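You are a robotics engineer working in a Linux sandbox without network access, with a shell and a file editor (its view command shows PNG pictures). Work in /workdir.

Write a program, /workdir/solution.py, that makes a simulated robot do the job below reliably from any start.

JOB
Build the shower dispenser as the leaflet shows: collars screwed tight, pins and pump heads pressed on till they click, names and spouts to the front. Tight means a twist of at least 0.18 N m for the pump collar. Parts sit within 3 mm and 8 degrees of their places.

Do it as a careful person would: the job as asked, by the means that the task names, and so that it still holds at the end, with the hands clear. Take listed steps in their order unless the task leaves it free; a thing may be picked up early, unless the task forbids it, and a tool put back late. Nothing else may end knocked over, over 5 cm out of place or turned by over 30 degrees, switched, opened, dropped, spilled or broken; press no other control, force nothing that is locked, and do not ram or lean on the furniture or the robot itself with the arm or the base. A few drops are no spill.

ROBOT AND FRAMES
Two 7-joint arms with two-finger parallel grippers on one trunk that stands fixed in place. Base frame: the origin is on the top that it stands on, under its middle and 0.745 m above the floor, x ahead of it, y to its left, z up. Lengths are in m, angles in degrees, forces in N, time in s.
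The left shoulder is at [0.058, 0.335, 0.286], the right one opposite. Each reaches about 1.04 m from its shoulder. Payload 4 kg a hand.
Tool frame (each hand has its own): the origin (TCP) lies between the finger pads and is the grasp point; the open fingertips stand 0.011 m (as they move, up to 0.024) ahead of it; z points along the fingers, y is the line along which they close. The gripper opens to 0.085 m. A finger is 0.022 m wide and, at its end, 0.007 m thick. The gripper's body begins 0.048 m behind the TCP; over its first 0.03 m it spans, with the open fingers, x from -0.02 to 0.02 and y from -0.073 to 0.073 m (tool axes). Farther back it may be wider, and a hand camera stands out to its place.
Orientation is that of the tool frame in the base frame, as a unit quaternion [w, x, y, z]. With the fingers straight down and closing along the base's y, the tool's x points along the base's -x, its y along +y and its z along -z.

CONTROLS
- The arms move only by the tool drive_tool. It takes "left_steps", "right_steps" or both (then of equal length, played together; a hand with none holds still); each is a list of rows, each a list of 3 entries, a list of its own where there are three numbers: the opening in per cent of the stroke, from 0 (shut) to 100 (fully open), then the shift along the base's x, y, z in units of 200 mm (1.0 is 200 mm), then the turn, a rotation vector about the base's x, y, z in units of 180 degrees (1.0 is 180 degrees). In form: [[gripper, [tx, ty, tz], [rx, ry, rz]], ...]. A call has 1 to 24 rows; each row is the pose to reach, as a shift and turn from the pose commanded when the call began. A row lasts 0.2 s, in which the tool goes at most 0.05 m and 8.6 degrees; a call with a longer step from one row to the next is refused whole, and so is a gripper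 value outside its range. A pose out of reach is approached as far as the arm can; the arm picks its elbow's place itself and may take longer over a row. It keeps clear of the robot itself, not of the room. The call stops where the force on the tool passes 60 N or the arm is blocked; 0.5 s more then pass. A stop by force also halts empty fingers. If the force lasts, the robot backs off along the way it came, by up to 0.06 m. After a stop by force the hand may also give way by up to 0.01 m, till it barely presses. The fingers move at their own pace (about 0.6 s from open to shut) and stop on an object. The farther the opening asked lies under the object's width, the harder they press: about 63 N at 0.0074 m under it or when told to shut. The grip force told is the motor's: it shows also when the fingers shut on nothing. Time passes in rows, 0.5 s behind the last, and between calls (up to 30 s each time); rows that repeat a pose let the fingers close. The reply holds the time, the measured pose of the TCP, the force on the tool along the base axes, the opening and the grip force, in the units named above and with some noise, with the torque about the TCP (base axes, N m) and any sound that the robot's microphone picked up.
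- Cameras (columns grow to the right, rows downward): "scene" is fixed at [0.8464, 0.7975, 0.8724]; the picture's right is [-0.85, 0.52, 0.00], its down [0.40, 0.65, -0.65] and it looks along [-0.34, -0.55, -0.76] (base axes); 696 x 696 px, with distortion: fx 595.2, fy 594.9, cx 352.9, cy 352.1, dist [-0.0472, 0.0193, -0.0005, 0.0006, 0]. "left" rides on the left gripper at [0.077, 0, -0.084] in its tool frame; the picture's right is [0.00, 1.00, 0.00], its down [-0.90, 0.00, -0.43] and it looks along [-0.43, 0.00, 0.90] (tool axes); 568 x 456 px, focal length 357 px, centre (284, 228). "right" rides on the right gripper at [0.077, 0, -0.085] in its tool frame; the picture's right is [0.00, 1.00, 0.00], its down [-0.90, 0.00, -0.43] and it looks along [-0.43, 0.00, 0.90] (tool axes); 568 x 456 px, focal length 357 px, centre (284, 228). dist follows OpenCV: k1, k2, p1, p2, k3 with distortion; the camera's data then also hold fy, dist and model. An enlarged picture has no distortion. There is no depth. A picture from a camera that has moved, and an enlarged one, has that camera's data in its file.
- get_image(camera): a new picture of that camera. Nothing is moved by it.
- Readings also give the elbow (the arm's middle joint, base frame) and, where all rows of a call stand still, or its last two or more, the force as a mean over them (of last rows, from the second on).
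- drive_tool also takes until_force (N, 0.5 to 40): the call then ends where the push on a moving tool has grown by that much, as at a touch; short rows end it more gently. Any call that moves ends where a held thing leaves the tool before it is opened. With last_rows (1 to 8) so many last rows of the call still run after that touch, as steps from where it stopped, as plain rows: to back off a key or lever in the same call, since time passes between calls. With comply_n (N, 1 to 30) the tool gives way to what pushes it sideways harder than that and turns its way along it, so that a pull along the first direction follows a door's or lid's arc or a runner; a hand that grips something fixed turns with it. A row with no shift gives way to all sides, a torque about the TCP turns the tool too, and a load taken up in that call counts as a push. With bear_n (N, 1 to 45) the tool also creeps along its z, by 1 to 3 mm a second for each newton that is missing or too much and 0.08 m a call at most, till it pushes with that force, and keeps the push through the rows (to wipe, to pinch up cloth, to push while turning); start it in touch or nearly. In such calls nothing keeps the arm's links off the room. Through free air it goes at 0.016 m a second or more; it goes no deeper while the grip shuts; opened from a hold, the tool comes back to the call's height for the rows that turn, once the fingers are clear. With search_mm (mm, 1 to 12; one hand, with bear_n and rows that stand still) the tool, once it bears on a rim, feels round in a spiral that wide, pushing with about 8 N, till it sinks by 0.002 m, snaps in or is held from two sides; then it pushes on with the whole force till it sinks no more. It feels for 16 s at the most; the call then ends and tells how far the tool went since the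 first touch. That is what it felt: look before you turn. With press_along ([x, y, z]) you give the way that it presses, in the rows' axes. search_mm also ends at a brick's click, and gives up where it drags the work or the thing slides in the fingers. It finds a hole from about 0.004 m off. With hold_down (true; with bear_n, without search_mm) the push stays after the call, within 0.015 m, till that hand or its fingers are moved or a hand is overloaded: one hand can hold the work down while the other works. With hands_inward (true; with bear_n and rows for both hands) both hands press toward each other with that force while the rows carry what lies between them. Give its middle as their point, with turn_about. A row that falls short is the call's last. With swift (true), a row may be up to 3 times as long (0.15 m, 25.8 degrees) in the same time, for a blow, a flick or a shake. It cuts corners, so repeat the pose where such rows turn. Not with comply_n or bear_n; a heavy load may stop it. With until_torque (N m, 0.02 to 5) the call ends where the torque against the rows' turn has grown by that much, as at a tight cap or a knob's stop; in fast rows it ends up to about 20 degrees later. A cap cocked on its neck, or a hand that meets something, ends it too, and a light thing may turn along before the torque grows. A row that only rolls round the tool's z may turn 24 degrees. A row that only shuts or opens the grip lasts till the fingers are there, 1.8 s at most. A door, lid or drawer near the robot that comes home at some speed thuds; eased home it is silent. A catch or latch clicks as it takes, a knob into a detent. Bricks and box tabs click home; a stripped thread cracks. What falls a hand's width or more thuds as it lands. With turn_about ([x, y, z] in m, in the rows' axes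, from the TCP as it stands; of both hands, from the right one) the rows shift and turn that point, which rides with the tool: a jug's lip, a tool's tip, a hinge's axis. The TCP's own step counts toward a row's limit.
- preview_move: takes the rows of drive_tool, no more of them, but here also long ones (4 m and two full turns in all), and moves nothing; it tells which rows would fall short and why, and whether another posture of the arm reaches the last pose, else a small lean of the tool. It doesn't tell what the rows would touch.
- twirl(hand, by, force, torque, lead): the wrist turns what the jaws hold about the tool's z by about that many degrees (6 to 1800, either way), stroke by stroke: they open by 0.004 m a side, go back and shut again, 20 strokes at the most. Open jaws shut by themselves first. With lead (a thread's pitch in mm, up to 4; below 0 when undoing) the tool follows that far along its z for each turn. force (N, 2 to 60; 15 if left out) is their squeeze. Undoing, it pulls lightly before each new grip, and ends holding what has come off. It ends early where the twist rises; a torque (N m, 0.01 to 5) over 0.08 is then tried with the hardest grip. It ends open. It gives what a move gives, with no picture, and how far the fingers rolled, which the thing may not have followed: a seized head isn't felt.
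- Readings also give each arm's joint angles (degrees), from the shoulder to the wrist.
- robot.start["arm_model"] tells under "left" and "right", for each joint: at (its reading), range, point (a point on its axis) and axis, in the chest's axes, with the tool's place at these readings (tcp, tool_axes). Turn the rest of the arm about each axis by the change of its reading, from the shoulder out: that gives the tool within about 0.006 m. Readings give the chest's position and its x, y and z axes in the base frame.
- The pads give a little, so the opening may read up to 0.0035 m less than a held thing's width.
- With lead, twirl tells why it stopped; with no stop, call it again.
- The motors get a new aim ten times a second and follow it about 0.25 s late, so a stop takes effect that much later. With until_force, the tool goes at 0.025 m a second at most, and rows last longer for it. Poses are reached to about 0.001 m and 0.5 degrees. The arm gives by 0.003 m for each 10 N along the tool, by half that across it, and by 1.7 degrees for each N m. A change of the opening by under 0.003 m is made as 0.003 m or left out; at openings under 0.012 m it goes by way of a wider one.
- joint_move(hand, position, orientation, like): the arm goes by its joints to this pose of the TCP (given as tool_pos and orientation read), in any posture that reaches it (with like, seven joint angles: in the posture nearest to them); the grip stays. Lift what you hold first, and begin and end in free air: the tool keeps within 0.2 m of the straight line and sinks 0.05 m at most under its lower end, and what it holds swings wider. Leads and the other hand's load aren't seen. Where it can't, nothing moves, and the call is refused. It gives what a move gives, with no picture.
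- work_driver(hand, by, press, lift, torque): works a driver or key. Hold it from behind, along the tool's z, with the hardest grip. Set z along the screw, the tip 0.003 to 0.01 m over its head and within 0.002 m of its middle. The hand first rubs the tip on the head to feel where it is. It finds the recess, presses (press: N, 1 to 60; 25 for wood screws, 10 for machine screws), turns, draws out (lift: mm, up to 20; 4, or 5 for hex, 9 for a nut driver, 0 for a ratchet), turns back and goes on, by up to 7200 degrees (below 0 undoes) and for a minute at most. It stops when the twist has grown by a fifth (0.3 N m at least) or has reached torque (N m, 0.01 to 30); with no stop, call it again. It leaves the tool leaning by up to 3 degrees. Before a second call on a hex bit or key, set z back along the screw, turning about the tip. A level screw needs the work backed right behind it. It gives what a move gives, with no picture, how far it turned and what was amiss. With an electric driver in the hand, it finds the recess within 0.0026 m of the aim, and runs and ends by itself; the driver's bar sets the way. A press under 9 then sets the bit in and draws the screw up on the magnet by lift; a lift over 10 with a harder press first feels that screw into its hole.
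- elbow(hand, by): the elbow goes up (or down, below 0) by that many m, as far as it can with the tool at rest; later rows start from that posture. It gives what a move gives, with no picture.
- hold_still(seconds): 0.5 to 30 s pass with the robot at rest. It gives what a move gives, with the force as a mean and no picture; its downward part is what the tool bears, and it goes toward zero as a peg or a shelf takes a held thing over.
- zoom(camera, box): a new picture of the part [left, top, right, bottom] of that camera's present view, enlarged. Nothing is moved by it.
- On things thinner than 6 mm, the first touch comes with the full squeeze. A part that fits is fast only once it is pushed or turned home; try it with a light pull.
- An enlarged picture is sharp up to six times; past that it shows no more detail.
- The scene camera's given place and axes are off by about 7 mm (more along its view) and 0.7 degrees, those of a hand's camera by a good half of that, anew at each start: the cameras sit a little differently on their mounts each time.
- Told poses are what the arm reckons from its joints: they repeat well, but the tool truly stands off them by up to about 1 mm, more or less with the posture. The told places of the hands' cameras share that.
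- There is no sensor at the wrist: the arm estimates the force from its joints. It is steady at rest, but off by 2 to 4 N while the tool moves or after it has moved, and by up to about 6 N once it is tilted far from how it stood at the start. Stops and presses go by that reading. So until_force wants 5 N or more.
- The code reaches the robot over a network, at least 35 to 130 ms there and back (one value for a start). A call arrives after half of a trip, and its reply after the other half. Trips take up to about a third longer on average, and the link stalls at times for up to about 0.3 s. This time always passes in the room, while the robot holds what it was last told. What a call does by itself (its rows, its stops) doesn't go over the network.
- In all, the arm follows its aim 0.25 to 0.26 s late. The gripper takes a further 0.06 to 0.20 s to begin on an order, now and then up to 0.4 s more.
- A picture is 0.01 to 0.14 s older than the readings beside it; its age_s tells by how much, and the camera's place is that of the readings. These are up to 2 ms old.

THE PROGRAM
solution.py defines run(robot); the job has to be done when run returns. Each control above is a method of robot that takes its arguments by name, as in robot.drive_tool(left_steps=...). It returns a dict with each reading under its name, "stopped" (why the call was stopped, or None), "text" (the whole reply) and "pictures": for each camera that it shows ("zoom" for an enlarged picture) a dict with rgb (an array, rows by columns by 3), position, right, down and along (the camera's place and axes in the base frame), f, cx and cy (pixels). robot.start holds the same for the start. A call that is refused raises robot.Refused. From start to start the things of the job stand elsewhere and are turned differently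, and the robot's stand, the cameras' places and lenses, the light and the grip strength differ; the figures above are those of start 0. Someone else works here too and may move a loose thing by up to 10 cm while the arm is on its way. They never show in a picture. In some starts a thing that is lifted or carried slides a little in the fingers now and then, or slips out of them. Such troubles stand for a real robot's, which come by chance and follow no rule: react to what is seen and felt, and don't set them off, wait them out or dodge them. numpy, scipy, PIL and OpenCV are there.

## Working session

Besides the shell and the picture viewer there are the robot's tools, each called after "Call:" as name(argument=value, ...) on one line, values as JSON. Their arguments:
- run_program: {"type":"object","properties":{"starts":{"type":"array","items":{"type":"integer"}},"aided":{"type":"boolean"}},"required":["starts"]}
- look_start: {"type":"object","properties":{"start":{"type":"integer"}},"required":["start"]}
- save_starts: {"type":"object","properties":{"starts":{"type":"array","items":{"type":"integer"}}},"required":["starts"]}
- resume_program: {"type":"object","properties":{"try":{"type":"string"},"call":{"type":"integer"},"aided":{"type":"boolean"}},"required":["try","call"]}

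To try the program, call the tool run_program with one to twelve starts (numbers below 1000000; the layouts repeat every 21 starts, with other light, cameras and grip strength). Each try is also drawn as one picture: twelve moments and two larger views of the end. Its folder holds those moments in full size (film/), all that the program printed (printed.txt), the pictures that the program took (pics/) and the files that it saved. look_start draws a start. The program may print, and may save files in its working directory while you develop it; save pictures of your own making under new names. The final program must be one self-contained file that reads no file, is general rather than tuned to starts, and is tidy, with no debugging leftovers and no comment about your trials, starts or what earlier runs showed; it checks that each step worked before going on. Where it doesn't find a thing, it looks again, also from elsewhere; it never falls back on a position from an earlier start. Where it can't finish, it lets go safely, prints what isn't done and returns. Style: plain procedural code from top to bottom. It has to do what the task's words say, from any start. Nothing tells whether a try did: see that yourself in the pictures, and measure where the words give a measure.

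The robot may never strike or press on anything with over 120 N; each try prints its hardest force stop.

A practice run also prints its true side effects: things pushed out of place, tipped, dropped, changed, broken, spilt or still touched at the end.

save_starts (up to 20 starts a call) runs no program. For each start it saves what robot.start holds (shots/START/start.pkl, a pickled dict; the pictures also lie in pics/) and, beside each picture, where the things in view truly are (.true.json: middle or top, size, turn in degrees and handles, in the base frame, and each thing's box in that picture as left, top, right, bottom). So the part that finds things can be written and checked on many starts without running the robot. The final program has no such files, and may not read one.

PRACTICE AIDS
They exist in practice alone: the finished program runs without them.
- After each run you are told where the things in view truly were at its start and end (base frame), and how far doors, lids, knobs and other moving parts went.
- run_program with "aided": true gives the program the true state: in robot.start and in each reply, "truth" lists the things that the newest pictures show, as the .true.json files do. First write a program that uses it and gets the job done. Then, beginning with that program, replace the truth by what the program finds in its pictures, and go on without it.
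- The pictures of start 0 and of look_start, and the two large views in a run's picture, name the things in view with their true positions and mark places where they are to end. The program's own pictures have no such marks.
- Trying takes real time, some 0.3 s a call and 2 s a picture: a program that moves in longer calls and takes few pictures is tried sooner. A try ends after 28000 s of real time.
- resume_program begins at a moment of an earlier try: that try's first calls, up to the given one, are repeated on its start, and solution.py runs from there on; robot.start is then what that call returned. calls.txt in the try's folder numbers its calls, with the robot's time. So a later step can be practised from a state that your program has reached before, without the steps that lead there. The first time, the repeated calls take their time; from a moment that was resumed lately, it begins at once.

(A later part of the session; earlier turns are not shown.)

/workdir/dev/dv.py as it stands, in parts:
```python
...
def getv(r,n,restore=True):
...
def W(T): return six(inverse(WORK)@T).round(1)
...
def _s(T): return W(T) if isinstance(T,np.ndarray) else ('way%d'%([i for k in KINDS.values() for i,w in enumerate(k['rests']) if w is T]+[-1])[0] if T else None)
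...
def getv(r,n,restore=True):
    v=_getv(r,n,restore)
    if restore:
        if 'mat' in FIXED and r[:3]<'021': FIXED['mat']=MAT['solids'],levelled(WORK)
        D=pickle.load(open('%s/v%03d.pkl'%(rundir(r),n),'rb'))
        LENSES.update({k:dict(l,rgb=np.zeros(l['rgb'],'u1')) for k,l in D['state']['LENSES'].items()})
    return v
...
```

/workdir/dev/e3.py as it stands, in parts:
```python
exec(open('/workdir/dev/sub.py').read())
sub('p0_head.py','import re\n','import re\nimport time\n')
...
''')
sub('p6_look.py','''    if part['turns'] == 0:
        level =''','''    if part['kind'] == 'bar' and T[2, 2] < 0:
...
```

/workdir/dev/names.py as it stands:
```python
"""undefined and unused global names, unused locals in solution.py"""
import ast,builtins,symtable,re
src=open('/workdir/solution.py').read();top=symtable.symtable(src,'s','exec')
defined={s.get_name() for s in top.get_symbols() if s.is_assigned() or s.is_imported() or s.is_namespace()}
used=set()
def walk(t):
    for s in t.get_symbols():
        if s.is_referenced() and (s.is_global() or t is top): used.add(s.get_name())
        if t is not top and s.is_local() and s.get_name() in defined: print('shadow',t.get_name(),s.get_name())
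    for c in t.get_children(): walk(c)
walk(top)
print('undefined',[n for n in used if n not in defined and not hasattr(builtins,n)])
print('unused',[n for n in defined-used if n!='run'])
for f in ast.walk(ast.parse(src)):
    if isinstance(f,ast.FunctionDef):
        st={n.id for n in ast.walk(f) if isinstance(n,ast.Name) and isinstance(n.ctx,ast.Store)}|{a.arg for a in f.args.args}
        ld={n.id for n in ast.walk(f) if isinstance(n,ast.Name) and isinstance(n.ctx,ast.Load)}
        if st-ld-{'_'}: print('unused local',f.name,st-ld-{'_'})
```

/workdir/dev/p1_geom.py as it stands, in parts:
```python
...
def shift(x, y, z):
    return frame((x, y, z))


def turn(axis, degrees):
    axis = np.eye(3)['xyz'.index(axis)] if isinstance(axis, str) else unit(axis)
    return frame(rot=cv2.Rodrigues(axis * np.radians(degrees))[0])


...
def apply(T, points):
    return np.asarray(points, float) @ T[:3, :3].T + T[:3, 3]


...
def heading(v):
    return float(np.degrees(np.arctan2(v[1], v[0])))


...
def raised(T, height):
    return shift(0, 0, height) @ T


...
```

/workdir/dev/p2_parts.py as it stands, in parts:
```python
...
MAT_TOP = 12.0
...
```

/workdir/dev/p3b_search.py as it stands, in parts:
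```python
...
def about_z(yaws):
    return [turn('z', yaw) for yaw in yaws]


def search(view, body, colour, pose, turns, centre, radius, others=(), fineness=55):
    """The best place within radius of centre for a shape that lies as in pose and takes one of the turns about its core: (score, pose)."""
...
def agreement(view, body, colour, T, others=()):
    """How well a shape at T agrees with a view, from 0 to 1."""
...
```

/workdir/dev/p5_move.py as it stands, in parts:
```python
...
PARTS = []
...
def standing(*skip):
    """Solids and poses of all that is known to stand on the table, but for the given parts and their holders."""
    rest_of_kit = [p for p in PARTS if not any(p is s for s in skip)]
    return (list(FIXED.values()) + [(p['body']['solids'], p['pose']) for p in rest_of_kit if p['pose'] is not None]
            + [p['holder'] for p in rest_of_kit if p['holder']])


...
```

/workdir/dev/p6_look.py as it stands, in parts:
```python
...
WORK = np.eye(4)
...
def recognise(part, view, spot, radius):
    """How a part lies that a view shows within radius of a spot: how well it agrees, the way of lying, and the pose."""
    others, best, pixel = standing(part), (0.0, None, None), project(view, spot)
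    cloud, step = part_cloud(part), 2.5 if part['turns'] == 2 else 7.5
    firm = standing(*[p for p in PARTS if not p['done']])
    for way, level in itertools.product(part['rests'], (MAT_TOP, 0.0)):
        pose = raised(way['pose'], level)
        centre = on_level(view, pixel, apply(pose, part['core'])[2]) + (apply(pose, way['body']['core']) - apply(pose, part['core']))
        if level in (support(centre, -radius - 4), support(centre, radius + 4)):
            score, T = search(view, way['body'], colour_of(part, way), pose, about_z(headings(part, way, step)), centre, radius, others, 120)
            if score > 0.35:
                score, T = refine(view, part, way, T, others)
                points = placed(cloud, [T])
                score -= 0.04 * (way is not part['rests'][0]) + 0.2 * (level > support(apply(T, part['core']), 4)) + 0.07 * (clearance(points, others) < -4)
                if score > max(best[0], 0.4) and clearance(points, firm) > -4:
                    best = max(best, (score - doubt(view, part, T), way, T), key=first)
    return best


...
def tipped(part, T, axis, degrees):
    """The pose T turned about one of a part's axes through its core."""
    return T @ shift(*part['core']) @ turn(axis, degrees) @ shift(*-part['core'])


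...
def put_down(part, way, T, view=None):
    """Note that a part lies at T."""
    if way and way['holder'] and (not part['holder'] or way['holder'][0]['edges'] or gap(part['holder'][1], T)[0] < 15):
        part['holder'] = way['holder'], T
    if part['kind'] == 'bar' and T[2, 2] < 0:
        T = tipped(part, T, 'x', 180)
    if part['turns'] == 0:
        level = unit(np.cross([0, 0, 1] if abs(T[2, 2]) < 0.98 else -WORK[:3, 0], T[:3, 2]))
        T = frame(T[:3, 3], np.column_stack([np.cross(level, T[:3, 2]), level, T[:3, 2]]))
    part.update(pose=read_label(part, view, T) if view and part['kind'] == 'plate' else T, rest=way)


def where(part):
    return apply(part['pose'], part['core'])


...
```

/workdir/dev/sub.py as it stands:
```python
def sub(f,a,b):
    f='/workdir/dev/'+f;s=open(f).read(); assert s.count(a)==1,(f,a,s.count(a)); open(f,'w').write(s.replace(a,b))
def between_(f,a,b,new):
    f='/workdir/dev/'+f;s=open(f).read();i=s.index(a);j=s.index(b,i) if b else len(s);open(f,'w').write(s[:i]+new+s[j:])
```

View /workdir/m.png

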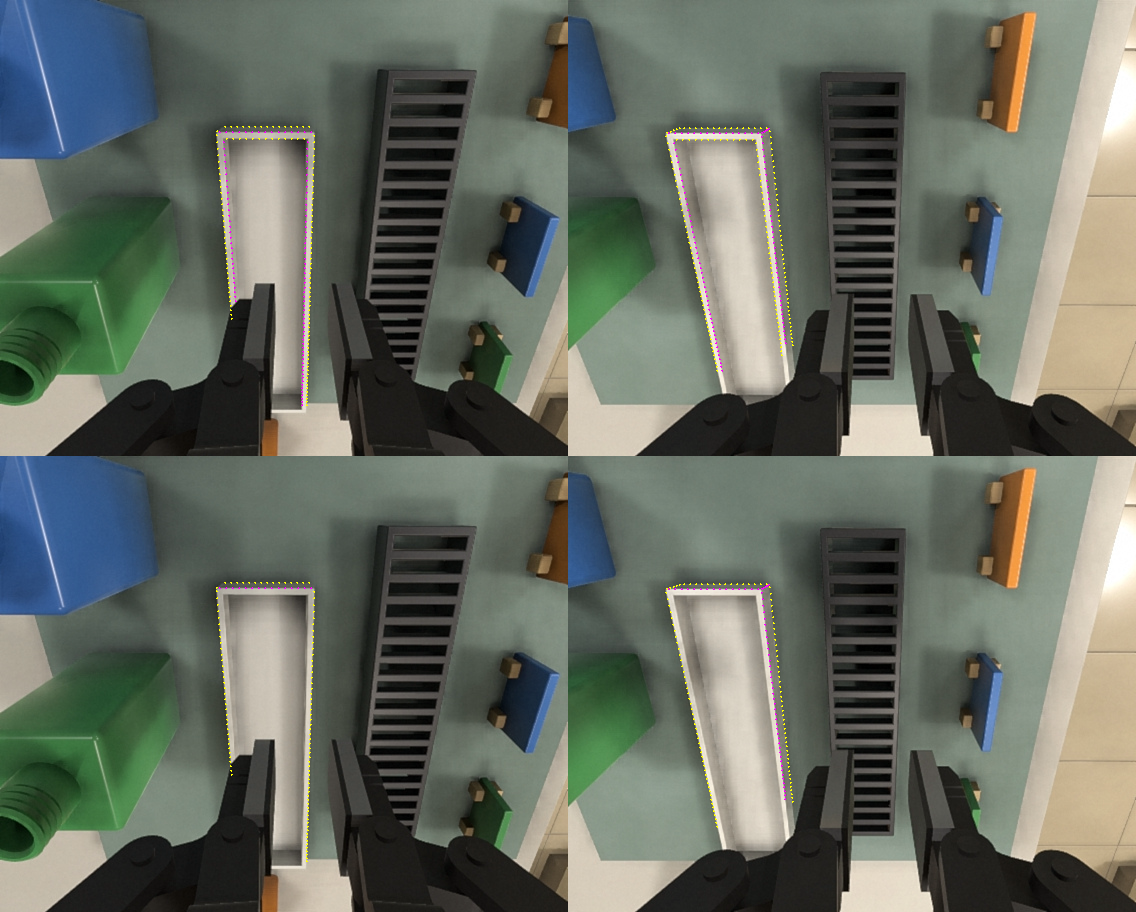

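```bash
cd /workdir && cat > /tmp/t.py <<'EOF'
exec(open('/workdir/dev/dv.py').read())
b=getv('023_start22',99); a=getv('023_start22',98)
part=PARTS[0];views=[a,b];core=where(part)
up=WORK@shift(36.45,-289.75,0);way=part['rests'][0]
h=heading(up[:,0])%180
for v in views:
  for fine in (120,180):
    out=[]
    for d in (-10,-7.5,-5,-2.5,0,2.5,5,7.5,10):
        s,U=search(v,way['body'],'white',raised(way['pose'],12),about_z([h+d]),apply(up,part['core']),12,standing(part),fine);out.append('%.2f(%.0f,%.0f)'%(s,*(W(U)-W(up))[:2]))
    print(fine,*out)
EOF
python /tmp/t.py; grep -h "MOVED" runs/02[013]_*/log.txt runs/019_*/log.txt | awk '{d=$NF; if (d>25) print}' | grep -v "tilt [0-9]* [1-9][0-9]" | cut -c1-170 | head -60
```

```text
120 0.70(-9,2) 0.72(-11,2) 0.70(-3,0) 0.74(-2,3) 0.81(0,3) 0.74(2,0) 0.71(11,5) 0.81(9,3) 0.79(11,5)
180 0.61(-9,1) 0.61(-10,1) 0.65(-4,1) 0.72(-2,0) 0.79(0,0) 0.68(0,0) 0.60(3,1) 0.70(10,3) 0.66(11,5)
120 0.68(2,11) 0.74(-3,11) 0.80(-3,8) 0.82(0,9) 0.84(-2,6) 0.78(2,6) 0.74(-2,8) 0.70(3,9) 0.65(3,9)
180 0.55(-1,7) 0.60(-3,11) 0.68(-1,6) 0.72(1,7) 0.83(0,0) 0.73(1,0) 0.65(2,1) 0.60(1,6) 0.54(5,7)
  79  130.2    MOVED drive_tool drip trough [  47. -217.  110.] -> [  51. -217.    8.] tilt 0 0 yaw 90.0 90.0 in tool [ -1.  -4. 101.] dist 126
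 136  199.5   MOVED drive_tool drip grid [60.  1. 25.] -> [60.  2. 20.] tilt 0 0 yaw 90.0 90.0 in tool [1. 0. 5.] dist 35
 169  248.8   MOVED drive_tool name plate [ 30. -64.  29.] -> [ 31. -64.  26.] tilt 2 1 yaw 90.0 90.0 in tool [0. 1. 3.] dist 32
 199  286.3   MOVED drive_tool name plate [29.  1. 30.] -> [30.  1. 27.] tilt 0 0 yaw 90.0 90.0 in tool [ 0. -2.  2.] dist 31
 230  321.7   MOVED drive_tool name plate [30. 62. 29.] -> [30. 62. 27.] tilt 0 0 yaw 90.0 90.0 in tool [0. 0. 2.] dist 32
 465  655.1    MOVED drive_tool locking bar [ 0. -0. 92.] -> [ 0. -0. 92.] tilt 0 3 yaw 90.0 90.0 in tool [-0. -0. -0.] dist 121
 652  892.7    MOVED drive_tool dosing pump [  4. 123. 202.] -> [ -2. 125.  63.] tilt 0 6 yaw 91.0 94.0 in tool [ -3.   7. 139.] dist 200
1016 1547.8    MOVED drive_tool refill bottle [  1. -62.  58.] -> [ -1. -60.  58.] tilt 0 1 yaw 90.0 90.0 in tool [-0.  1. -7.] dist 71
1016 1547.8    MOVED drive_tool dosing pump [  1. -63.  79.] -> [ -2. -60.  79.] tilt 0 1 yaw 60.0 63.0 in tool [-1.  0. -7.] dist 50
  69  100.3    MOVED drive_tool drip trough [  33. -259.  109.] -> [  36. -259.    8.] tilt 0 0 yaw 45.0 46.0 in tool [  0.   3. 101.] dist 127
 128  174.9   MOVED drive_tool drip grid [60. -2. 26.] -> [60. -1. 20.] tilt 0 0 yaw 45.0 45.0 in tool [-1.  1.  6.] dist 31
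 183  231.6    MOVED drive_tool name plate [ 132. -102.   57.] -> [ 131. -103.   15.] tilt 1 0 yaw 45.0 45.0 in tool [ 1.  1. 41.] dist 71
 584  904.4    MOVED drive_tool refill bottle [ -48. -231.  183.] -> [ -48. -231.   52.] tilt 0 0 yaw -7.0 -6.0 in tool [  0.  -1. 131.] dist 156
 912 1346.0   MOVED drive_tool pump collar [ 31. 258.  10.] -> [ 32. 257.  10.] tilt 0 0 yaw 45.0 44.0 in tool [-0.  2. -0.] dist 36
 997 1461.2    MOVED drive_tool dosing pump [-35. 340. 197.] -> [-32. 339.  66.] tilt 0 0 yaw 45.0 74.0 in tool [ -1.   2. 132.] dist 193
 108  155.4   MOVED drive_tool drip grid [62.  0. 25.] -> [61.  1. 20.] tilt 0 0 yaw 45.0 45.0 in tool [ 1. -0.  5.] dist 35
 139  190.1   MOVED drive_tool name plate [ 31. -62.  29.] -> [ 31. -63.  27.] tilt 0 1 yaw 45.0 45.0 in tool [-1.  0.  2.] dist 32
 163  215.6    MOVED drive_tool name plate [ 65. -27.  75.] -> [ 65. -28.  45.] tilt 0 0 yaw 45.0 45.0 in tool [-1.  0. 30.] dist 59
 226  293.1   MOVED drive_tool name plate [30. 62. 29.] -> [30. 62. 27.] tilt 0 0 yaw 45.0 45.0 in tool [-0.  0.  2.] dist 32
 251  319.6    MOVED drive_tool refill bottle [ -37. -246.  182.] -> [ -37. -246.   53.] tilt 1 0 yaw 72.0 72.0 in tool [ -0.   0. 130.] dist 155
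 477  705.1   MOVED drive_tool locking bar [ 0. -4. 91.] -> [ 1. -2. 91.] tilt 0 0 yaw 45.0 45.0 in tool [ -7.   0. -16.] dist 92
1246 2186.1    MOVED drive_tool pump collar [ 31. 173.  10.] -> [ 29. 173.  10.] tilt 0 0 yaw 45.0 42.0 in tool [1. 2. 0.] dist 273
1410 2532.8   MOVED drive_tool pump head [110. 173.   9.] -> [111. 174.   9.] tilt 0 4 yaw 44.0 44.0 in tool [ 4.  1. 12.] dist 61
1411 2533.6   MOVED drive_tool pump head [111. 174.   9.] -> [110. 173.   9.] tilt 4 0 yaw 44.0 44.0 in tool [ 7. -1. 22.] dist 77
1465 2612.2    MOVED joint_move dosing pump [-31. 338. 181.] -> [  1.  -1. 185.] tilt 0 1 yaw 42.0 -11.0 in tool [-0.  0.  6.] dist 80
1470 2621.3   MOVED drive_tool dosing pump [  1.  -8. 165.] -> [-0. -2. 81.] tilt 2 6 yaw -11.0 -11.0 in tool [ 4. -1. -1.] dist 80
1470 2621.3   MOVED drive_tool locking bar [ 1. -1. 93.] -> [-0. -2. 93.] tilt 0 0 yaw 45.0 46.0 in tool [  0.  -2. -85.] dist 68
1478 2650.3   MOVED drive_tool refill bottle [-0. -3. 59.] -> [-1. -3. 60.] tilt 0 3 yaw 45.0 45.0 in tool [  1.  -4. -84.] dist 99
1478 2650.3   MOVED drive_tool dosing pump [ -2.  -6. 164.] -> [-2. -3. 81.] tilt 4 6 yaw -9.0 -11.0 in tool [ 2. -0.  0.] dist 78
1479 2667.5    MOVED drive_tool refill bottle [-1. -3. 60.] -> [ 1. -2. 59.] tilt 3 0 yaw 45.0 46.0 in tool [-4. -1. -0.] dist 98
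1479 2667.5    MOVED drive_tool dosing pump [-2. -3. 81.] -> [ 1. -3. 80.] tilt 6 0 yaw -11.0 -10.0 in tool [-6. -0. -0.] dist 77
1479 2667.5    MOVED drive_tool locking bar [-1. -3. 94.] -> [ 1. -2. 93.] tilt 1 0 yaw 46.0 45.0 in tool [-4. -1. -0.] dist 64
1486 2679.4   MOVED drive_tool dosing pump [ -1.  -7. 163.] -> [-1. -3. 80.] tilt 1 5 yaw -11.0 -12.0 in tool [ 4. -1. -1.] dist 77
1488 2698.8   MOVED drive_tool refill bottle [ 2. -3. 59.] -> [ 0. -2. 58.] tilt 2 0 yaw 45.0 45.0 in tool [  4.   3. 110.] dist 208
1488 2698.8   MOVED drive_tool dosing pump [ 1. -4. 79.] -> [ -1.  -4. 188.] tilt 3 6 yaw -11.0 -11.0 in tool [ 5.  1. -0.] dist 78
1494 2708.3   MOVED drive_tool refill bottle [ 0. -2. 59.] -> [-0. -4. 60.] tilt 0 2 yaw 45.0 45.0 in tool [-11.   0. -95.] dist 101
1518 2733.7    MOVED drive_tool dosing pump [-36. 175. 196.] -> [-34. 175.  65.] tilt 0 0 yaw 45.0 81.0 in tool [ -0.   1. 131.] dist 192
1559 2789.6   MOVED drive_tool pump collar [ 28. 173.   9.] -> [-20. 217.   9.] tilt 0 0 yaw 42.0 52.0 in tool [ 65.  -8. -40.] dist 80
2078 3883.8   MOVED drive_tool dosing pump [-0. -1. 79.] -> [-1.  1. 79.] tilt 0 0 yaw -10.0 -10.0 in tool [ -2.  -2. -39.] dist 57
2129 4031.6    MOVED drive_tool pump collar [ 32. 238.  89.] -> [ 32. 238.  10.] tilt 0 0 yaw 42.0 36.0 in tool [-0.  1. 79.] dist 98
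2213 4208.4    MOVED drive_tool pump head [109. 256.   9.] -> [107. 255.   9.] tilt 0 0 yaw 45.0 50.0 in tool [-3.  0. -0.] dist 87
2245 4255.0     MOVED drive_tool pump head [139.  77.  81.] -> [125.  49.   9.] tilt 0 0 yaw 48.0 -150.0 in tool [-28.  15.  72.] dist 95
 106  138.5   MOVED drive_tool drip grid [60. -2. 26.] -> [59. -0. 20.] tilt 0 0 yaw 45.0 45.0 in tool [ 2. -1.  6.] dist 30
 824 1218.8    MOVED drive_tool pump collar [ 39. 305.  93.] -> [ 39. 305.  10.] tilt 0 0 yaw 38.0 38.0 in tool [-0. -0. 83.] dist 101
 109  159.6    MOVED drive_tool locking bar [154.  -1.  14.] -> [156.  -1.  14.] tilt 0 0 yaw 90.0 91.0 in tool [ 0. -2. -0.] dist 117
 361  776.0    MOVED joint_move name plate [ 169. -176.   17.] -> [ 168. -176.   17.] tilt 0 6 yaw 90.0 90.0 in tool [451.  11. 145.] dist 196
1964 3391.1   MOVED drive_tool locking bar [157.  -1.  13.] -> [164.  -2.  13.] tilt 0 0 yaw 91.0 88.0 in tool [ -1.   7. -21.] dist 28
2337 4016.5     MOVED drive_tool pump head [118. 161.  80.] -> [118. 160.  10.] tilt 0 0 yaw 91.0 91.0 in tool [-1. -1. 70.] dist 90
2579 4479.3   MOVED drive_tool dosing pump [-0. -1. 79.] -> [ 1. -1. 81.] tilt 0 0 yaw 45.0 45.0 in tool [  0.  -0. -12.] dist 86
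 591  906.9    MOVED drive_tool refill bottle [  -1. -213.  186.] -> [  -1. -213.   52.] tilt 0 0 yaw -85.0 -96.0 in tool [ -0.   1. 134.] dist 160
 704 1083.0    MOVED drive_tool refill bottle [-67. -56.  77.] -> [-68. -57. 181.] tilt 0 0 yaw 166.0 166.0 in tool [-0.  0.  3.] dist 28
 741 1125.0   MOVED drive_tool locking bar [ -0.  -1. 117.] -> [ 2. -1. 92.] tilt 1 0 yaw 90.0 89.0 in tool [-1.  3. 12.] dist 33
 948 1651.3   MOVED drive_tool locking bar [ 3.  0. 92.] -> [ 1.  0. 94.] tilt 0 3 yaw 89.0 92.0 in tool [-1.  0.  5.] dist 128
 949 1652.4   MOVED drive_tool refill bottle [  2. -62.  59.] -> [  6. -61.  64.] tilt 0 4 yaw -1.0 0.0 in tool [ 3. -0.  3.] dist 85
 949 1652.4   MOVED drive_tool refill bottle [ 1. 62. 59.] -> [ 7. 63. 64.] tilt 2 7 yaw -90.0 -90.0 in tool [ 2. -2.  3.] dist 198
 949 1652.4   MOVED drive_tool drip trough [62. -1. 14.] -> [63. -1. 16.] tilt 0 4 yaw 90.0 90.0 in tool [6. 2. 1.] dist 178
 950 1653.3   MOVED drive_tool refill bottle [  6. -61.  64.] -> [  2. -61.  58.] tilt 4 0 yaw 0.0 0.0 in tool [51.  3.  5.] dist 118
 950 1653.3   MOVED drive_tool refill bottle [ 7. 63. 64.] -> [ 2. 63. 59.] tilt 7 2 yaw -90.0 -90.0 in tool [50.  3.  5.] dist 210
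 950 1653.3   MOVED drive_tool drip trough [63. -1. 16.] -> [62.  0. 14.] tilt 4 0 yaw 90.0 90.0 in tool [47. -0.  6.] dist 203
 986 1794.5   MOVED drive_tool locking bar [  7.   2. 105.] -> [ 2.  1. 92.] tilt 22 0 yaw 94.0 89.0 in tool [10. -0. 10.] dist 128
```

```bash
cd /workdir && python - <<'EOF'
exec(open('/workdir/dev/sub.py').read())
sub('p6_look.py', """        T = tipped(part, T, 'x', 180)
    if part['turns'] == 0:""", """        T = tipped(part, T, 'x', 180)
    if part['kind'] == 'trough' and view and T[2, 2] < -0.8:
        closed, hollow = (agreement(view, part['body'], 'white', U, standing(part)) for U in (T, tipped(part, T, 'x', 180)))
        if hollow > closed - 0.08:
            way, T = way if way is part['anyhow'] else part['rests'][0], tipped(part, T, 'x', 180)
    if part['turns'] == 0:""")
sub('p6_look.py', """    for way, level in itertools.product(part['rests'], (MAT_TOP, 0.0)):
        pose = raised""", """    for way, level, fineness in itertools.product(part['rests'], (MAT_TOP, 0.0), (120, 190) if part['turns'] == 2 else (120,)):
        pose = raised""")
sub('p6_look.py', "centre, radius, others, 120)", "centre, radius, others, fineness)")
EOF
cat > /tmp/t.py <<'EOF'
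exec(open('/workdir/dev/dv.py').read())
b=getv('023_start22',99); a=getv('023_start22',98)
part=PARTS[0];views=[a,b];core=where(part)
up=WORK@shift(36.45,-289.75,0); dn=WORK@shift(36.5,-289.8,16)@turn('y',180)
for v in views:
    t=time.time();r=recognise(part,v,apply(up,part['core'])+[3,4,0],12);print(r[0],_s(r[1]),W(r[2]),time.time()-t)
    put_down(part,part['rests'][1],dn,v);print(_s(part['rest']),W(part['pose']))
# a truly closed top: trough standing on its end / side views are not affected
EOF
python /tmp/t.py; grep -n "drip trough.*way1" runs/02*/log.txt | head
```

```text
0.9967052266927454 way0 [  36.5 -289.8    0.2   -0.     0.    -0. ] 1.739673137664795
way0 [  36.5 -289.8    0.    -0.     0.   180. ]
0.9800090648101137 way0 [  36.5 -289.8   -0.2   -0.     0.     0.1] 1.899385929107666
way0 [  36.5 -289.8    0.    -0.     0.   180. ]
runs/020_start7/log.txt:37:  38   45.0     recognise drip trough scene [379.05 283.18   8.  ] 30 -> (0.29,way1,W[-112.2   97.1    4.   180.     0.    -6.7]) cpu1.6
runs/022_start17/log.txt:198: 113  190.0    recognise drip trough scene [512.02 -26.62  20.  ] 30 -> (0.94,way1,W[  27.4 -236.2   15.9 -179.9    0.    -2.3]) cpu2.0
runs/022_start17/log.txt:206: 122  213.8   recognise drip trough left [512.11 -25.95  19.94] 12 -> (0.95,way1,W[  28.  -236.2   15.7 -179.9    0.    -2.2]) cpu0.8
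runs/022_start17/log.txt:207: 122  213.8   recognise drip trough left [512.11 -25.95  19.94] 12 -> (0.94,way1,W[  27.9 -235.4   15.9 -179.9    0.1   -2.2]) cpu0.9
runs/022_start19/log.txt:334: 151  243.8    recognise drip trough right [ 280.55 -174.44   20.  ] 30 -> (0.84,way1,W[  89.4 -284.2   15.9  180.    -0.1  -12.6]) cpu1.4
runs/022_start19/log.txt:487: 265  424.8    recognise drip trough scene [528.36 -57.91  20.  ] 30 -> (0.80,way1,W[ 176.4  -25.3   15.8 -180.     0.   -25.3]) cpu2.1
```

```bash
cd /workdir && sed -n 190,212p runs/022_start17/log.txt | cut -c1-200; sed -n 330,336p runs/022_start19/log.txt | cut -c1-200;  sed -n 484,489p runs/022_start19/log.txt | cut -c1-200
```

```text
 106  178.9    INJECT drip trough swing u0.26 W[  78.1 -238.2  104.2   -0.2   -0.    -0.4]
 107  180.2    MOVED drive_tool drip trough [  78. -238.  112.] -> [  27. -236.    8.] tilt 0 180 yaw 89.0 88.0 in tool [  2. -51. 104.] dist 147
 108  181.2   travel left W[ 80.9  12.   73.6 180.    0.   90. ] drip trough -> False cpu0.4
 108  181.2  put drip trough leg -> False cpu0.4
 110  188.9   travel left W[-309.   439.   418.   180.     0.    70.1] -> True cpu0.0
 112  190.0   snap scene #68 f1030
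 112  190.0   TRUTH unknown drip trough [  27. -236.    8.] 88.0 180 off 99
 113  190.0    snap scene #69 f4010
 113  190.0    recognise drip trough scene [512.02 -26.62  20.  ] 30 -> (0.94,way1,W[  27.4 -236.2   15.9 -179.9    0.    -2.3]) cpu2.0
 113  190.0   seek drip trough scene arr(36, 3) 0.72 True -> True cpu4.8
 113  190.0  find drip trough -> True cpu4.9
 113  190.0  plan drip trough ('left', '15.2', 60.0, 'W[  24.3 -312.8   25.   180.    15.1  -92.3]', 'W[  32.6 -311.1  166.6  180.   -75.   -90. ]', '0.0', True) cpu5.7
 116  209.3  travel left W[  23.6 -330.9   92.6  180.    15.1  -92.3] -> True cpu0.0
 118  210.4   snap left #70 f520
 118  210.4   inspected 0.9944874404500211 way1 W[  28.  -236.2   15.7 -179.9    0.    -2.2]
 121  212.7   snap left #71 f534
 122  213.8   recognise drip trough left [512.11 -25.95  19.94] 12 -> (0.95,way1,W[  28.  -236.2   15.7 -179.9    0.    -2.2]) cpu0.8
 122  213.8   recognise drip trough left [512.11 -25.95  19.94] 12 -> (0.94,way1,W[  27.9 -235.4   15.9 -179.9    0.1   -2.2]) cpu0.9
 122  213.8   examined 0.9544770270890482 0.9546137156625575 way1 W[  28.  -235.6   15.4 -179.9    0.1   -2.2]
 122  213.8  inspect drip trough left -> True cpu2.3
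 124  216.9  snap left #72 f357
 124  216.9  plan drip trough ('left', '14.8', 60.0, 'W[  25.1 -312.1   24.4  179.9   15.1  -92.3]', 'W[  32.6 -311.1  166.6  180.   -75.   -90. ]', '0.0', True) cpu1.2
 127  221.6   snap left #73 f522
 148  242.0   recognise drip trough right [ 260.26 -120.33   19.94] 12 -> (0.00,None,None) cpu0.2
 148  242.0   examined 0.22197555921749695 0.22197555921749695 way0 W[  33.5 -266.2    0.1    0.1   -0.  -175.8]
 150  243.8   snap right #107 f357
 151  243.8    snap right #108 f387
 151  243.8    recognise drip trough right [ 280.55 -174.44   20.  ] 30 -> (0.84,way1,W[  89.4 -284.2   15.9  180.    -0.1  -12.6]) cpu1.4
 151  243.8   seek drip trough right arr(15, 3) 0.72 True -> True cpu2.0
 151  243.8  inspect drip trough right -> False cpu2.9
 264  424.8   snap scene #147 f668
 264  424.8   TRUTH unknown refill bottle [ -19. -159.   35.] 26.0 75 off 25
 265  424.8    snap scene #148 f2551
 265  424.8    recognise drip trough scene [528.36 -57.91  20.  ] 30 -> (0.80,way1,W[ 176.4  -25.3   15.8 -180.     0.   -25.3]) cpu2.1
 266  424.8    snap scene #149 f2821
 266  424.8    recognise drip trough scene [367.64  79.14  20.  ] 30 -> (0.00,None,None) cpu0.0
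```

```bash
cd /workdir && cat > /tmp/t.py <<'EOF'
exec(open('/workdir/dev/dv.py').read())
for r,n,x,y,yaw in (('022_start17',69,27.4,-236.2,-2.3),('022_start17',70,28,-236.2,-2.2),('022_start17',71,28,-236.2,-2.2),('022_start19',108,89.4,-284.2,-12.6)):
    v=getv(r,n);part=PARTS[0]
    s,way,T=recognise(part,v,apply(WORK,[x,y,8]),12)
    print(r,n,round(s,2),_s(way),W(T),[round(agreement(v,part['body'],'white',U,standing(part)),2) for U in (T,tipped(part,T,'x',180))])
EOF
python /tmp/t.py; sed -n 318,330p runs/022_start19/log.txt | cut -c1-200
```

```text
022_start17 69 0.94 way1 [  27.4 -236.2   15.9 -180.     0.    -2.3] [0.98, 0.66]
022_start17 70 0.95 way1 [  28.  -236.2   15.7 -179.9    0.    -2.2] [0.99, 0.7]
022_start17 71 0.94 way1 [  27.9 -235.3   15.9 -180.     0.1   -2.2] [0.98, 0.72]
022_start19 108 0.84 way1 [  89.4 -284.2   15.9  180.    -0.1  -12.6] [0.98, 0.99]
 144  238.5   TRUTH unknown dosing pump [155. 316.  66.] 32.0 0 off 192
 144  238.5   TRUTH unknown locking bar [263. -55.  13.] 33.0 0 off 121
 144  238.5   TRUTH unknown drip trough [  89. -283.    8.] 32.0 0 off 61
 144  238.5   TRUTH unknown drip grid [ 162. -300.   11.] 32.0 0 off 67
 144  238.5   TRUTH unknown pump collar [181. 142.  10.] 32.0 0 off 154
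 144  238.5   TRUTH unknown pump head [257. 125.   9.] 33.0 0 off 157
 144  238.5   TRUTH unknown pump collar [186. 227.  10.] 45.0 0 off 164
 144  238.5   TRUTH unknown pump head [275. 206.   9.] 33.0 0 off 170
 144  238.5   inspected 0.28883115473589693 way0 W[  33.3 -266.2    0.     0.1   -0.  -175.7]
 147  240.8   snap right #106 f391
 148  242.0   MOVED drive_tool refill bottle [  22. -251.   52.] -> [  17. -251.   54.] tilt 0 6 yaw -43.0 -43.0 in tool [ -0.  54. -12.] dist 62
 148  242.0   recognise drip trough right [ 260.26 -120.33   19.94] 12 -> (0.00,None,None) cpu0.2
 148  242.0   recognise drip trough right [ 260.26 -120.33   19.94] 12 -> (0.00,None,None) cpu0.2
```

```bash
cd /workdir && cat dev/p0_head.py dev/p1_geom.py dev/p4_arm.py; cat dev/build.py; cat dev/odd.sh
```

```text
"""Builds the shower dispenser as its leaflet shows. Lengths are in mm and angles in degrees."""
import itertools
import re
import time

import cv2
import numpy as np
from scipy.spatial.transform import Rotation

# ---------------------------------------------------------------- frames

def first(row):
    return row[0]


def unit(v):
    v = np.asarray(v, float)
    return v / np.maximum(np.linalg.norm(v, axis=-1, keepdims=True), 1e-12)


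def frame(p=(0, 0, 0), rot=None):
    T = np.eye(4)
    T[:3, 3] = p
    if rot is not None:
        T[:3, :3] = rot
    return T


def shift(x, y, z):
    return frame((x, y, z))


def turn(axis, degrees):
    axis = np.eye(3)['xyz'.index(axis)] if isinstance(axis, str) else unit(axis)
    return frame(rot=cv2.Rodrigues(axis * np.radians(degrees))[0])


def inverse(T):
    return frame(-T[:3, :3].T @ T[:3, 3], T[:3, :3].T)


def apply(T, points):
    return np.asarray(points, float) @ T[:3, :3].T + T[:3, 3]


def rotvec(rot):
    return Rotation.from_matrix(rot[:3, :3]).as_rotvec()


def angle(a, b):
    return float(np.degrees(np.arccos(np.clip(unit(a) @ unit(b), -1, 1))))


def heading(v):
    return float(np.degrees(np.arctan2(v[1], v[0])))


def wrap(degrees):
    return (degrees + 180) % 360 - 180


def nudge(T, twist):
    """Shift T and turn it about its own origin; both are given in the outer frame."""
    return frame(T[:3, 3] + twist[:3], cv2.Rodrigues(np.asarray(twist[3:6], float))[0] @ T[:3, :3])


def between(A, B, share):
    return nudge(A, share * np.r_[B[:3, 3] - A[:3, 3], rotvec(B[:3, :3] @ A[:3, :3].T)])


def raised(T, height):
    return shift(0, 0, height) @ T


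def gap(A, B):
    """Distance in mm and angle in degrees between two frames."""
    return float(np.linalg.norm(A[:3, 3] - B[:3, 3])), float(np.degrees(np.linalg.norm(rotvec(A[:3, :3] @ B[:3, :3].T))))


# ---------------------------------------------------------------- solids

def box(x0, x1, y0, y1, z0, z1, fillet=0.0, cut=False, edges=True):
    lo, hi = np.minimum([x0, y0, z0], [x1, y1, z1]), np.maximum([x0, y0, z0], [x1, y1, z1])
    return dict(round=False, lo=lo.astype(float), hi=hi.astype(float), fillet=fillet, cut=cut, edges=edges)


def rod(r, z0, z1, x=0.0, y=0.0, fillet=0.0, cut=False, edges=True):
    return dict(box(x - r, x + r, y - r, y + r, z0, z1, fillet, cut, edges), round=True)


HULLS = {}


def bounds(solids):
    """The box round a list of solids."""
    if id(solids) not in HULLS:
        whole = [s for s in solids if not s['cut']]
        lo, hi = np.min([s['lo'] for s in whole], 0), np.max([s['hi'] for s in whole], 0)
        HULLS[id(solids)] = dict(box(lo[0], hi[0], lo[1], hi[1], lo[2], hi[2]), of=solids)
    return HULLS[id(solids)]


def lattice(*steps):
    return np.array(list(itertools.product(*steps)), float)


CUBE = lattice((0, 1), (0, 1), (0, 1))


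def corners(solid, margin=0.0):
    return solid['lo'] - margin + CUBE * (solid['hi'] - solid['lo'] + 2 * margin)


def depth_in(solid, points):
    """How deep the points lie in a solid (below zero: outside)."""
    half = (solid['hi'] - solid['lo']) / 2
    d = np.abs(points - (solid['hi'] + solid['lo']) / 2)
    if solid['round']:
        q = np.stack([np.hypot(d[..., 0], d[..., 1]) - half[0], d[..., 2] - half[2]], -1)
    else:
        q = d - half
    return -np.linalg.norm(np.maximum(q, 0), axis=-1) - np.minimum(q.max(-1), 0)


def filled(solids, points):
    inside = np.zeros(len(points), bool)
    for s in solids:
        hit = depth_in(s, points) > 0
        inside = inside & ~hit if s['cut'] else inside | hit
    return inside


def ray_span(solid, origin, rays, margin):
    """Where the rays origin + t * ray enter and leave a solid that is shrunk by margin."""
    lo, hi = solid['lo'] + margin, solid['hi'] - margin
    safe = np.where(np.abs(rays) < 1e-9, 1e-9, rays)
    a, b = (lo - origin) / safe, (hi - origin) / safe
    near, far = np.minimum(a, b), np.maximum(a, b)
    if not solid['round']:
        return near.max(1), far.min(1)
    o, d = origin[:2] - (lo[:2] + hi[:2]) / 2, safe[:, :2]
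    dd, od = (d * d).sum(1), d @ o
    root = od ** 2 - dd * (o @ o - ((hi[0] - lo[0]) / 2) ** 2)
    reach = np.sqrt(np.maximum(root, 0))
    enter, leave = np.maximum((-od - reach) / dd, near[:, 2]), np.minimum((-od + reach) / dd, far[:, 2])
    return enter, np.where(root > 0, leave, enter - 1)


def hidden(solids, eye, points, margin=0.25):
    """Which points the solids hide from the eye; all in the solids' frame."""
    rays = points - eye
    cuts = [ray_span(s, eye, rays, -abs(margin)) for s in solids if s['cut']]
    out = np.zeros(len(points), bool)
    for s in solids:
        if not s['cut']:
            enter, leave = ray_span(s, eye, rays, margin + (0.42 * s['fillet'] if margin > 0 else 0))
            leave = np.minimum(leave, 1)
            for a, b in cuts + cuts[::-1]:
                enter = np.where((a <= enter) & (b > enter), b, enter)
            out |= (enter < leave) & (leave > 0)
    return out


def shape(solids, step=2.0, keep=None):
    """Solids with samples of their edges: place, tangent, the normals of both faces, and radius."""
    rows, eye = [], np.eye(3)

    def add(points, tangent, n1, n2, radius, side=0):
        columns = [np.broadcast_to(v, points.shape) for v in (points, tangent, n1, n2)]
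        rows.append(np.column_stack(columns + [np.full(len(points), radius), np.full(len(points), side)]))

    def spread(a, b):
        n = max(int((b - a) / step + 0.37), 1)
        return a + (b - a) * (np.arange(n) + 0.5) / n

    for s in solids:
        if not s['edges']:
            continue
        middle, half, f = (s['lo'] + s['hi']) / 2, (s['hi'] - s['lo']) / 2, s['fillet']
        sign = -1 if s['cut'] else 1
        if s['round']:
            phi = np.linspace(0, 2 * np.pi, max(int(6.3 * half[0] / step + 0.37), 16), endpoint=False)
            out = np.column_stack([np.cos(phi), np.sin(phi), 0 * phi])
            for end in (-1, 1):
                add(middle + out * (half[0] - f) + eye[2] * end * (half[2] - f), np.cross(eye[2], out), out * sign, eye[2] * end, f)
                if not s['cut']:
                    add(middle + np.outer(spread(f - half[2], half[2] - f), eye[2]), eye[2], eye[0], eye[1], half[0], end)
            continue
        for k in range(3):
            i, j = (k + 1) % 3, (k + 2) % 3
            for a in (-1, 1):
                for b in (-1, 1):
                    corner = middle + eye[i] * a * (half[i] - f) + eye[j] * b * (half[j] - f)
                    flip = [sign if axis != 2 else 1 for axis in (i, j)]
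                    add(corner + np.outer(spread(f - half[k], half[k] - f), eye[k]), eye[k], eye[i] * a * flip[0], eye[j] * b * flip[1], f)
    rows = np.vstack(rows)
    P, n1, n2, radius, side = rows[:, :3], rows[:, 6:9], rows[:, 9:12], rows[:, 12:13], rows[:, 13]
    corner = P + radius * (n1 + n2)
    quarters = [filled(solids, corner + 0.2 * (a * n1 + b * n2)) for a, b in ((-1, -1), (-1, 1), (1, -1), (1, 1))]
    real = (side != 0) | (quarters[0] & ~quarters[1] & ~quarters[2] & ~quarters[3])
    if keep is not None:
        real &= keep(P)
    rows = rows[real]
    lo, hi = bounds(solids)['lo'], bounds(solids)['hi']
    return dict(solids=solids, P=rows[:, :3], T=rows[:, 3:6], n1=rows[:, 6:9], n2=rows[:, 9:12], radius=rows[:, 12], side=rows[:, 13],
                own=np.ones(len(rows), bool), lo=lo, hi=hi, core=(lo + hi) / 2)


def skin(solids, step):
    """Points all over the faces of the solids."""
    points = []
    for s in solids:
        if not s['cut']:
            half = (s['hi'] - s['lo']) / 2
            u = np.stack(np.meshgrid(*[np.linspace(-1, 1, int(2 * h / step) + 2) for h in half]), -1).reshape(-1, 3)
            u = u[np.abs(u).max(1) == 1]
            if s['round']:
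                u[:, :2] = unit(u[:, :2]) * np.abs(u[:, :2]).max(1, keepdims=True)
            points.append(s['lo'] + half * (1 + u))
    return np.vstack(points)
# ---------------------------------------------------------------- the arms

HANDS = ('left', 'right')
SWIVELS = np.arange(-60, 61, 12)
STATE = {}
ARMS = {}


def command(name, **arguments):
    reply = getattr(STATE['robot'], name)(**arguments)
    STATE['clicks'] += 'snap' in str(reply.get('heard')) or 'click' in str(reply.get('heard'))
    if 'time_s' in reply:
        STATE.update(reply=reply, steady=name == 'hold_still')
    return reply


def tool(hand):
    w, x, y, z = STATE['reply'][hand + '_orientation']
    return frame(np.array(STATE['reply'][hand + '_tool_pos']) * 1000, Rotation.from_quat([x, y, z, w]).as_matrix())


def joints(hand):
    return np.array(STATE['reply'][hand + '_joint angles'], float)


def width(hand):
    return STATE['reply'][hand + '_gripper_width'] * 1000


def forward(hand, q):
    """Tool frames, joint points and joint axes for rows of joint angles."""
    arm, q = ARMS[hand], np.atleast_2d(q)
    R, p = np.tile(np.eye(3), (len(q), 1, 1)), np.zeros((len(q), 3))
    points, axes = [], []
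    for point, axis, change in zip(arm['point'], arm['axis'], np.radians(q - arm['at']).T):
        points.append(R @ point + p)
        axes.append(R @ axis)
        K = np.cross(np.eye(3), axis)
        R = R @ (np.eye(3) + np.sin(change)[:, None, None] * K + (1 - np.cos(change))[:, None, None] * (K @ K))
        p = points[-1] - R @ point
    T = np.tile(np.eye(4), (len(q), 1, 1))
    T[:, :3, :3], T[:, :3, 3] = R, p
    return T @ arm['tool'], np.stack(points, 1), np.stack(axes, 1)


def read_arms(start):
    """Take over the arms' models, and the lengths and senses that they have when stretched upright."""
    chest = frame(np.array(start['chest position']) * 1000, np.array(start['chest axes']).T)
    for hand in HANDS:
        model = start['arm_model'][hand]
        rot = Rotation.from_matrix(np.array(model['tool_axes']).T).as_matrix()
        arm = ARMS[hand] = dict(at=np.array(model['at']), range=np.array(model['range']), axis=unit(np.array(model['axis']) @ chest[:3, :3].T),
                                point=apply(chest, np.array(model['point']) * 1000), tool=chest @ frame(np.array(model['tcp']) * 1000, rot))
        T, points, axes = (a[0] for a in forward(hand, np.zeros(7)))
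        arm.update(shoulder=np.r_[points[0, :2], points[1, 2]], lengths=np.diff([points[1, 2], points[3, 2], points[5, 2], T[2, 3]]),
                   sense=np.sign(axes[np.arange(7), [2, 1, 2, 1, 2, 1, 2]]), upright=T[:3, :3], aim=tool(hand), opening=STROKE)


def settle(hand, q, T, rounds=3):
    """The joint angles nearest to the rows of q that put the tool at T."""
    for _ in range(rounds):
        now, points, axes = forward(hand, q)
        spin = Rotation.from_matrix(T[:3, :3] @ now[:, :3, :3].transpose(0, 2, 1)).as_rotvec()
        error = np.concatenate([T[:3, 3] - now[:, :3, 3], spin * 300], 1)
        J = np.concatenate([np.cross(axes, now[:, None, :3, 3] - points), axes * 300], 2)
        q = q + np.degrees(J @ np.linalg.solve(J.transpose(0, 2, 1) @ J + 25 * np.eye(6), error[..., None]))[..., 0]
    return q


def room(hand, q):
    """How far the nearest joint is from its limit."""
    limits = ARMS[hand]['range']
    return np.minimum(q - limits[:, 0], limits[:, 1] - q).min(-1)


def zyz(R):
    outer = np.arctan2(R[:, 1, 2], R[:, 0, 2])
    middle = np.arccos(np.clip(R[:, 2, 2], -1, 1))
    both = np.arctan2(R[:, 1, 0] - R[:, 0, 1], R[:, 0, 0] + R[:, 1, 1])
    angles = np.degrees(np.column_stack([outer, middle, both - outer]))
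    return angles, angles * [1, -1, 1] + [180, 0, 180]


def postures(hand, T):
    """Elbow-up joint angles that reach T, with a cost for each, the cheapest first."""
    arm = ARMS[hand]
    upper, lower, last = arm['lengths']
    reach = T[:3, 3] - last * T[:3, 2] - arm['shoulder']
    far, along = np.linalg.norm(reach), unit(reach)
    if not upper - lower + 50 < far < upper + lower - 8:
        return np.zeros((0, 7)), np.zeros(0)
    side = unit(np.cross([0, 0, 1], along))
    swivel = np.radians(SWIVELS)[:, None]
    out = np.cos(swivel) * np.cross(along, side) + np.sin(swivel) * side
    lift = np.arccos((upper ** 2 + far ** 2 - lower ** 2) / (2 * upper * far))
    bend = 180 - np.degrees(np.arccos((upper ** 2 + lower ** 2 - far ** 2) / (2 * upper * lower)))
    z, y = np.cos(lift) * along + np.sin(lift) * out, np.cross(out, along)
    R = np.stack([np.cross(y, z), y, z], 2)
    wrists = zyz((R @ turn('y', bend)[:3, :3]).transpose(0, 2, 1) @ T[:3, :3] @ arm['upright'].T)
    q = np.vstack([np.column_stack([s, np.full(len(s), bend), w]) for s in zyz(R) for w in wrists])
    q, swivel = wrap(q * arm['sense']), np.tile(SWIVELS, 4)
    ok = (room(hand, q) > 0) & (np.abs(q[:, 2]) < 110)
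    if not ok.any():
        return np.zeros((0, 7)), np.zeros(0)
    q, swivel = settle(hand, q[ok], T), swivel[ok]
    spare = room(hand, q)
    cost = (swivel / 40) ** 2 + (np.maximum(35 - spare, 0) / 18) ** 2 + (np.maximum(25 - np.abs(q[:, 5]), 0) / 12) ** 2 + (q[:, 4] / 150) ** 2
    near = np.linalg.norm(apply(T, lattice([0], [0], (0, -100, -200)))[:, :2] - arm['shoulder'][:2], axis=1).min()
    cost += (max(45 - bend, 0) / 16) ** 2 + (max(240 - near, 0) / 25) ** 2
    order = [i for i in np.argsort(cost) if spare[i] > 4]
    return q[order], cost[order]


"""build.py [extra files]: parts p0..p9 plus the given files -> solution.py (without extras the log lines are left out)"""
import sys,glob,re
fs=sorted(glob.glob('/workdir/dev/p[0-9]*.py'))+sys.argv[1:]
s='\n\n\n'.join(open(f).read().strip('\n') for f in fs)+'\n'
if not sys.argv[1:]: s=re.sub(r'(?m)^ *log\(.*\n','',s)
open('/workdir/solution.py','w').write(s)
#!/bin/bash
# odd.sh run : only unusual lines
dev/lg.sh $1 '===== drip trough' 2000 "inspected (0.[89]|1.0)|take .*True|stroke|  plan .*False|FORCE|force on the tool changed|'snap'|push_home.*True|come_upright.*(left|right)|tighten|measured .* (0.[89]|1.0)|MOVED twirl|  press |recognise|seek|survey" | awk '{ if ($0 ~ /MOVED/) { n=split($0,a,/[][]/); split(a[2],p," "); split(a[4],q," "); d=sqrt((p[1]-q[1])^2+(p[2]-q[2])^2+(p[3]-q[3])^2); if (d<'${3:-12}') next } ; if ($0 ~ / short /) next; if ($0 ~ /=====/) {h=$0; next}; if (h) {print h; h=""}; print }' | cut -c1-140 | head -${2:-80}
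```

```bash
cd /workdir && python dev/build.py dev/x0.py && python dev/names.py | tail -3
```

```text
undefined []
unused ['feel', 'P', 'restore', '_sys']
unused local _track {'w'}
```

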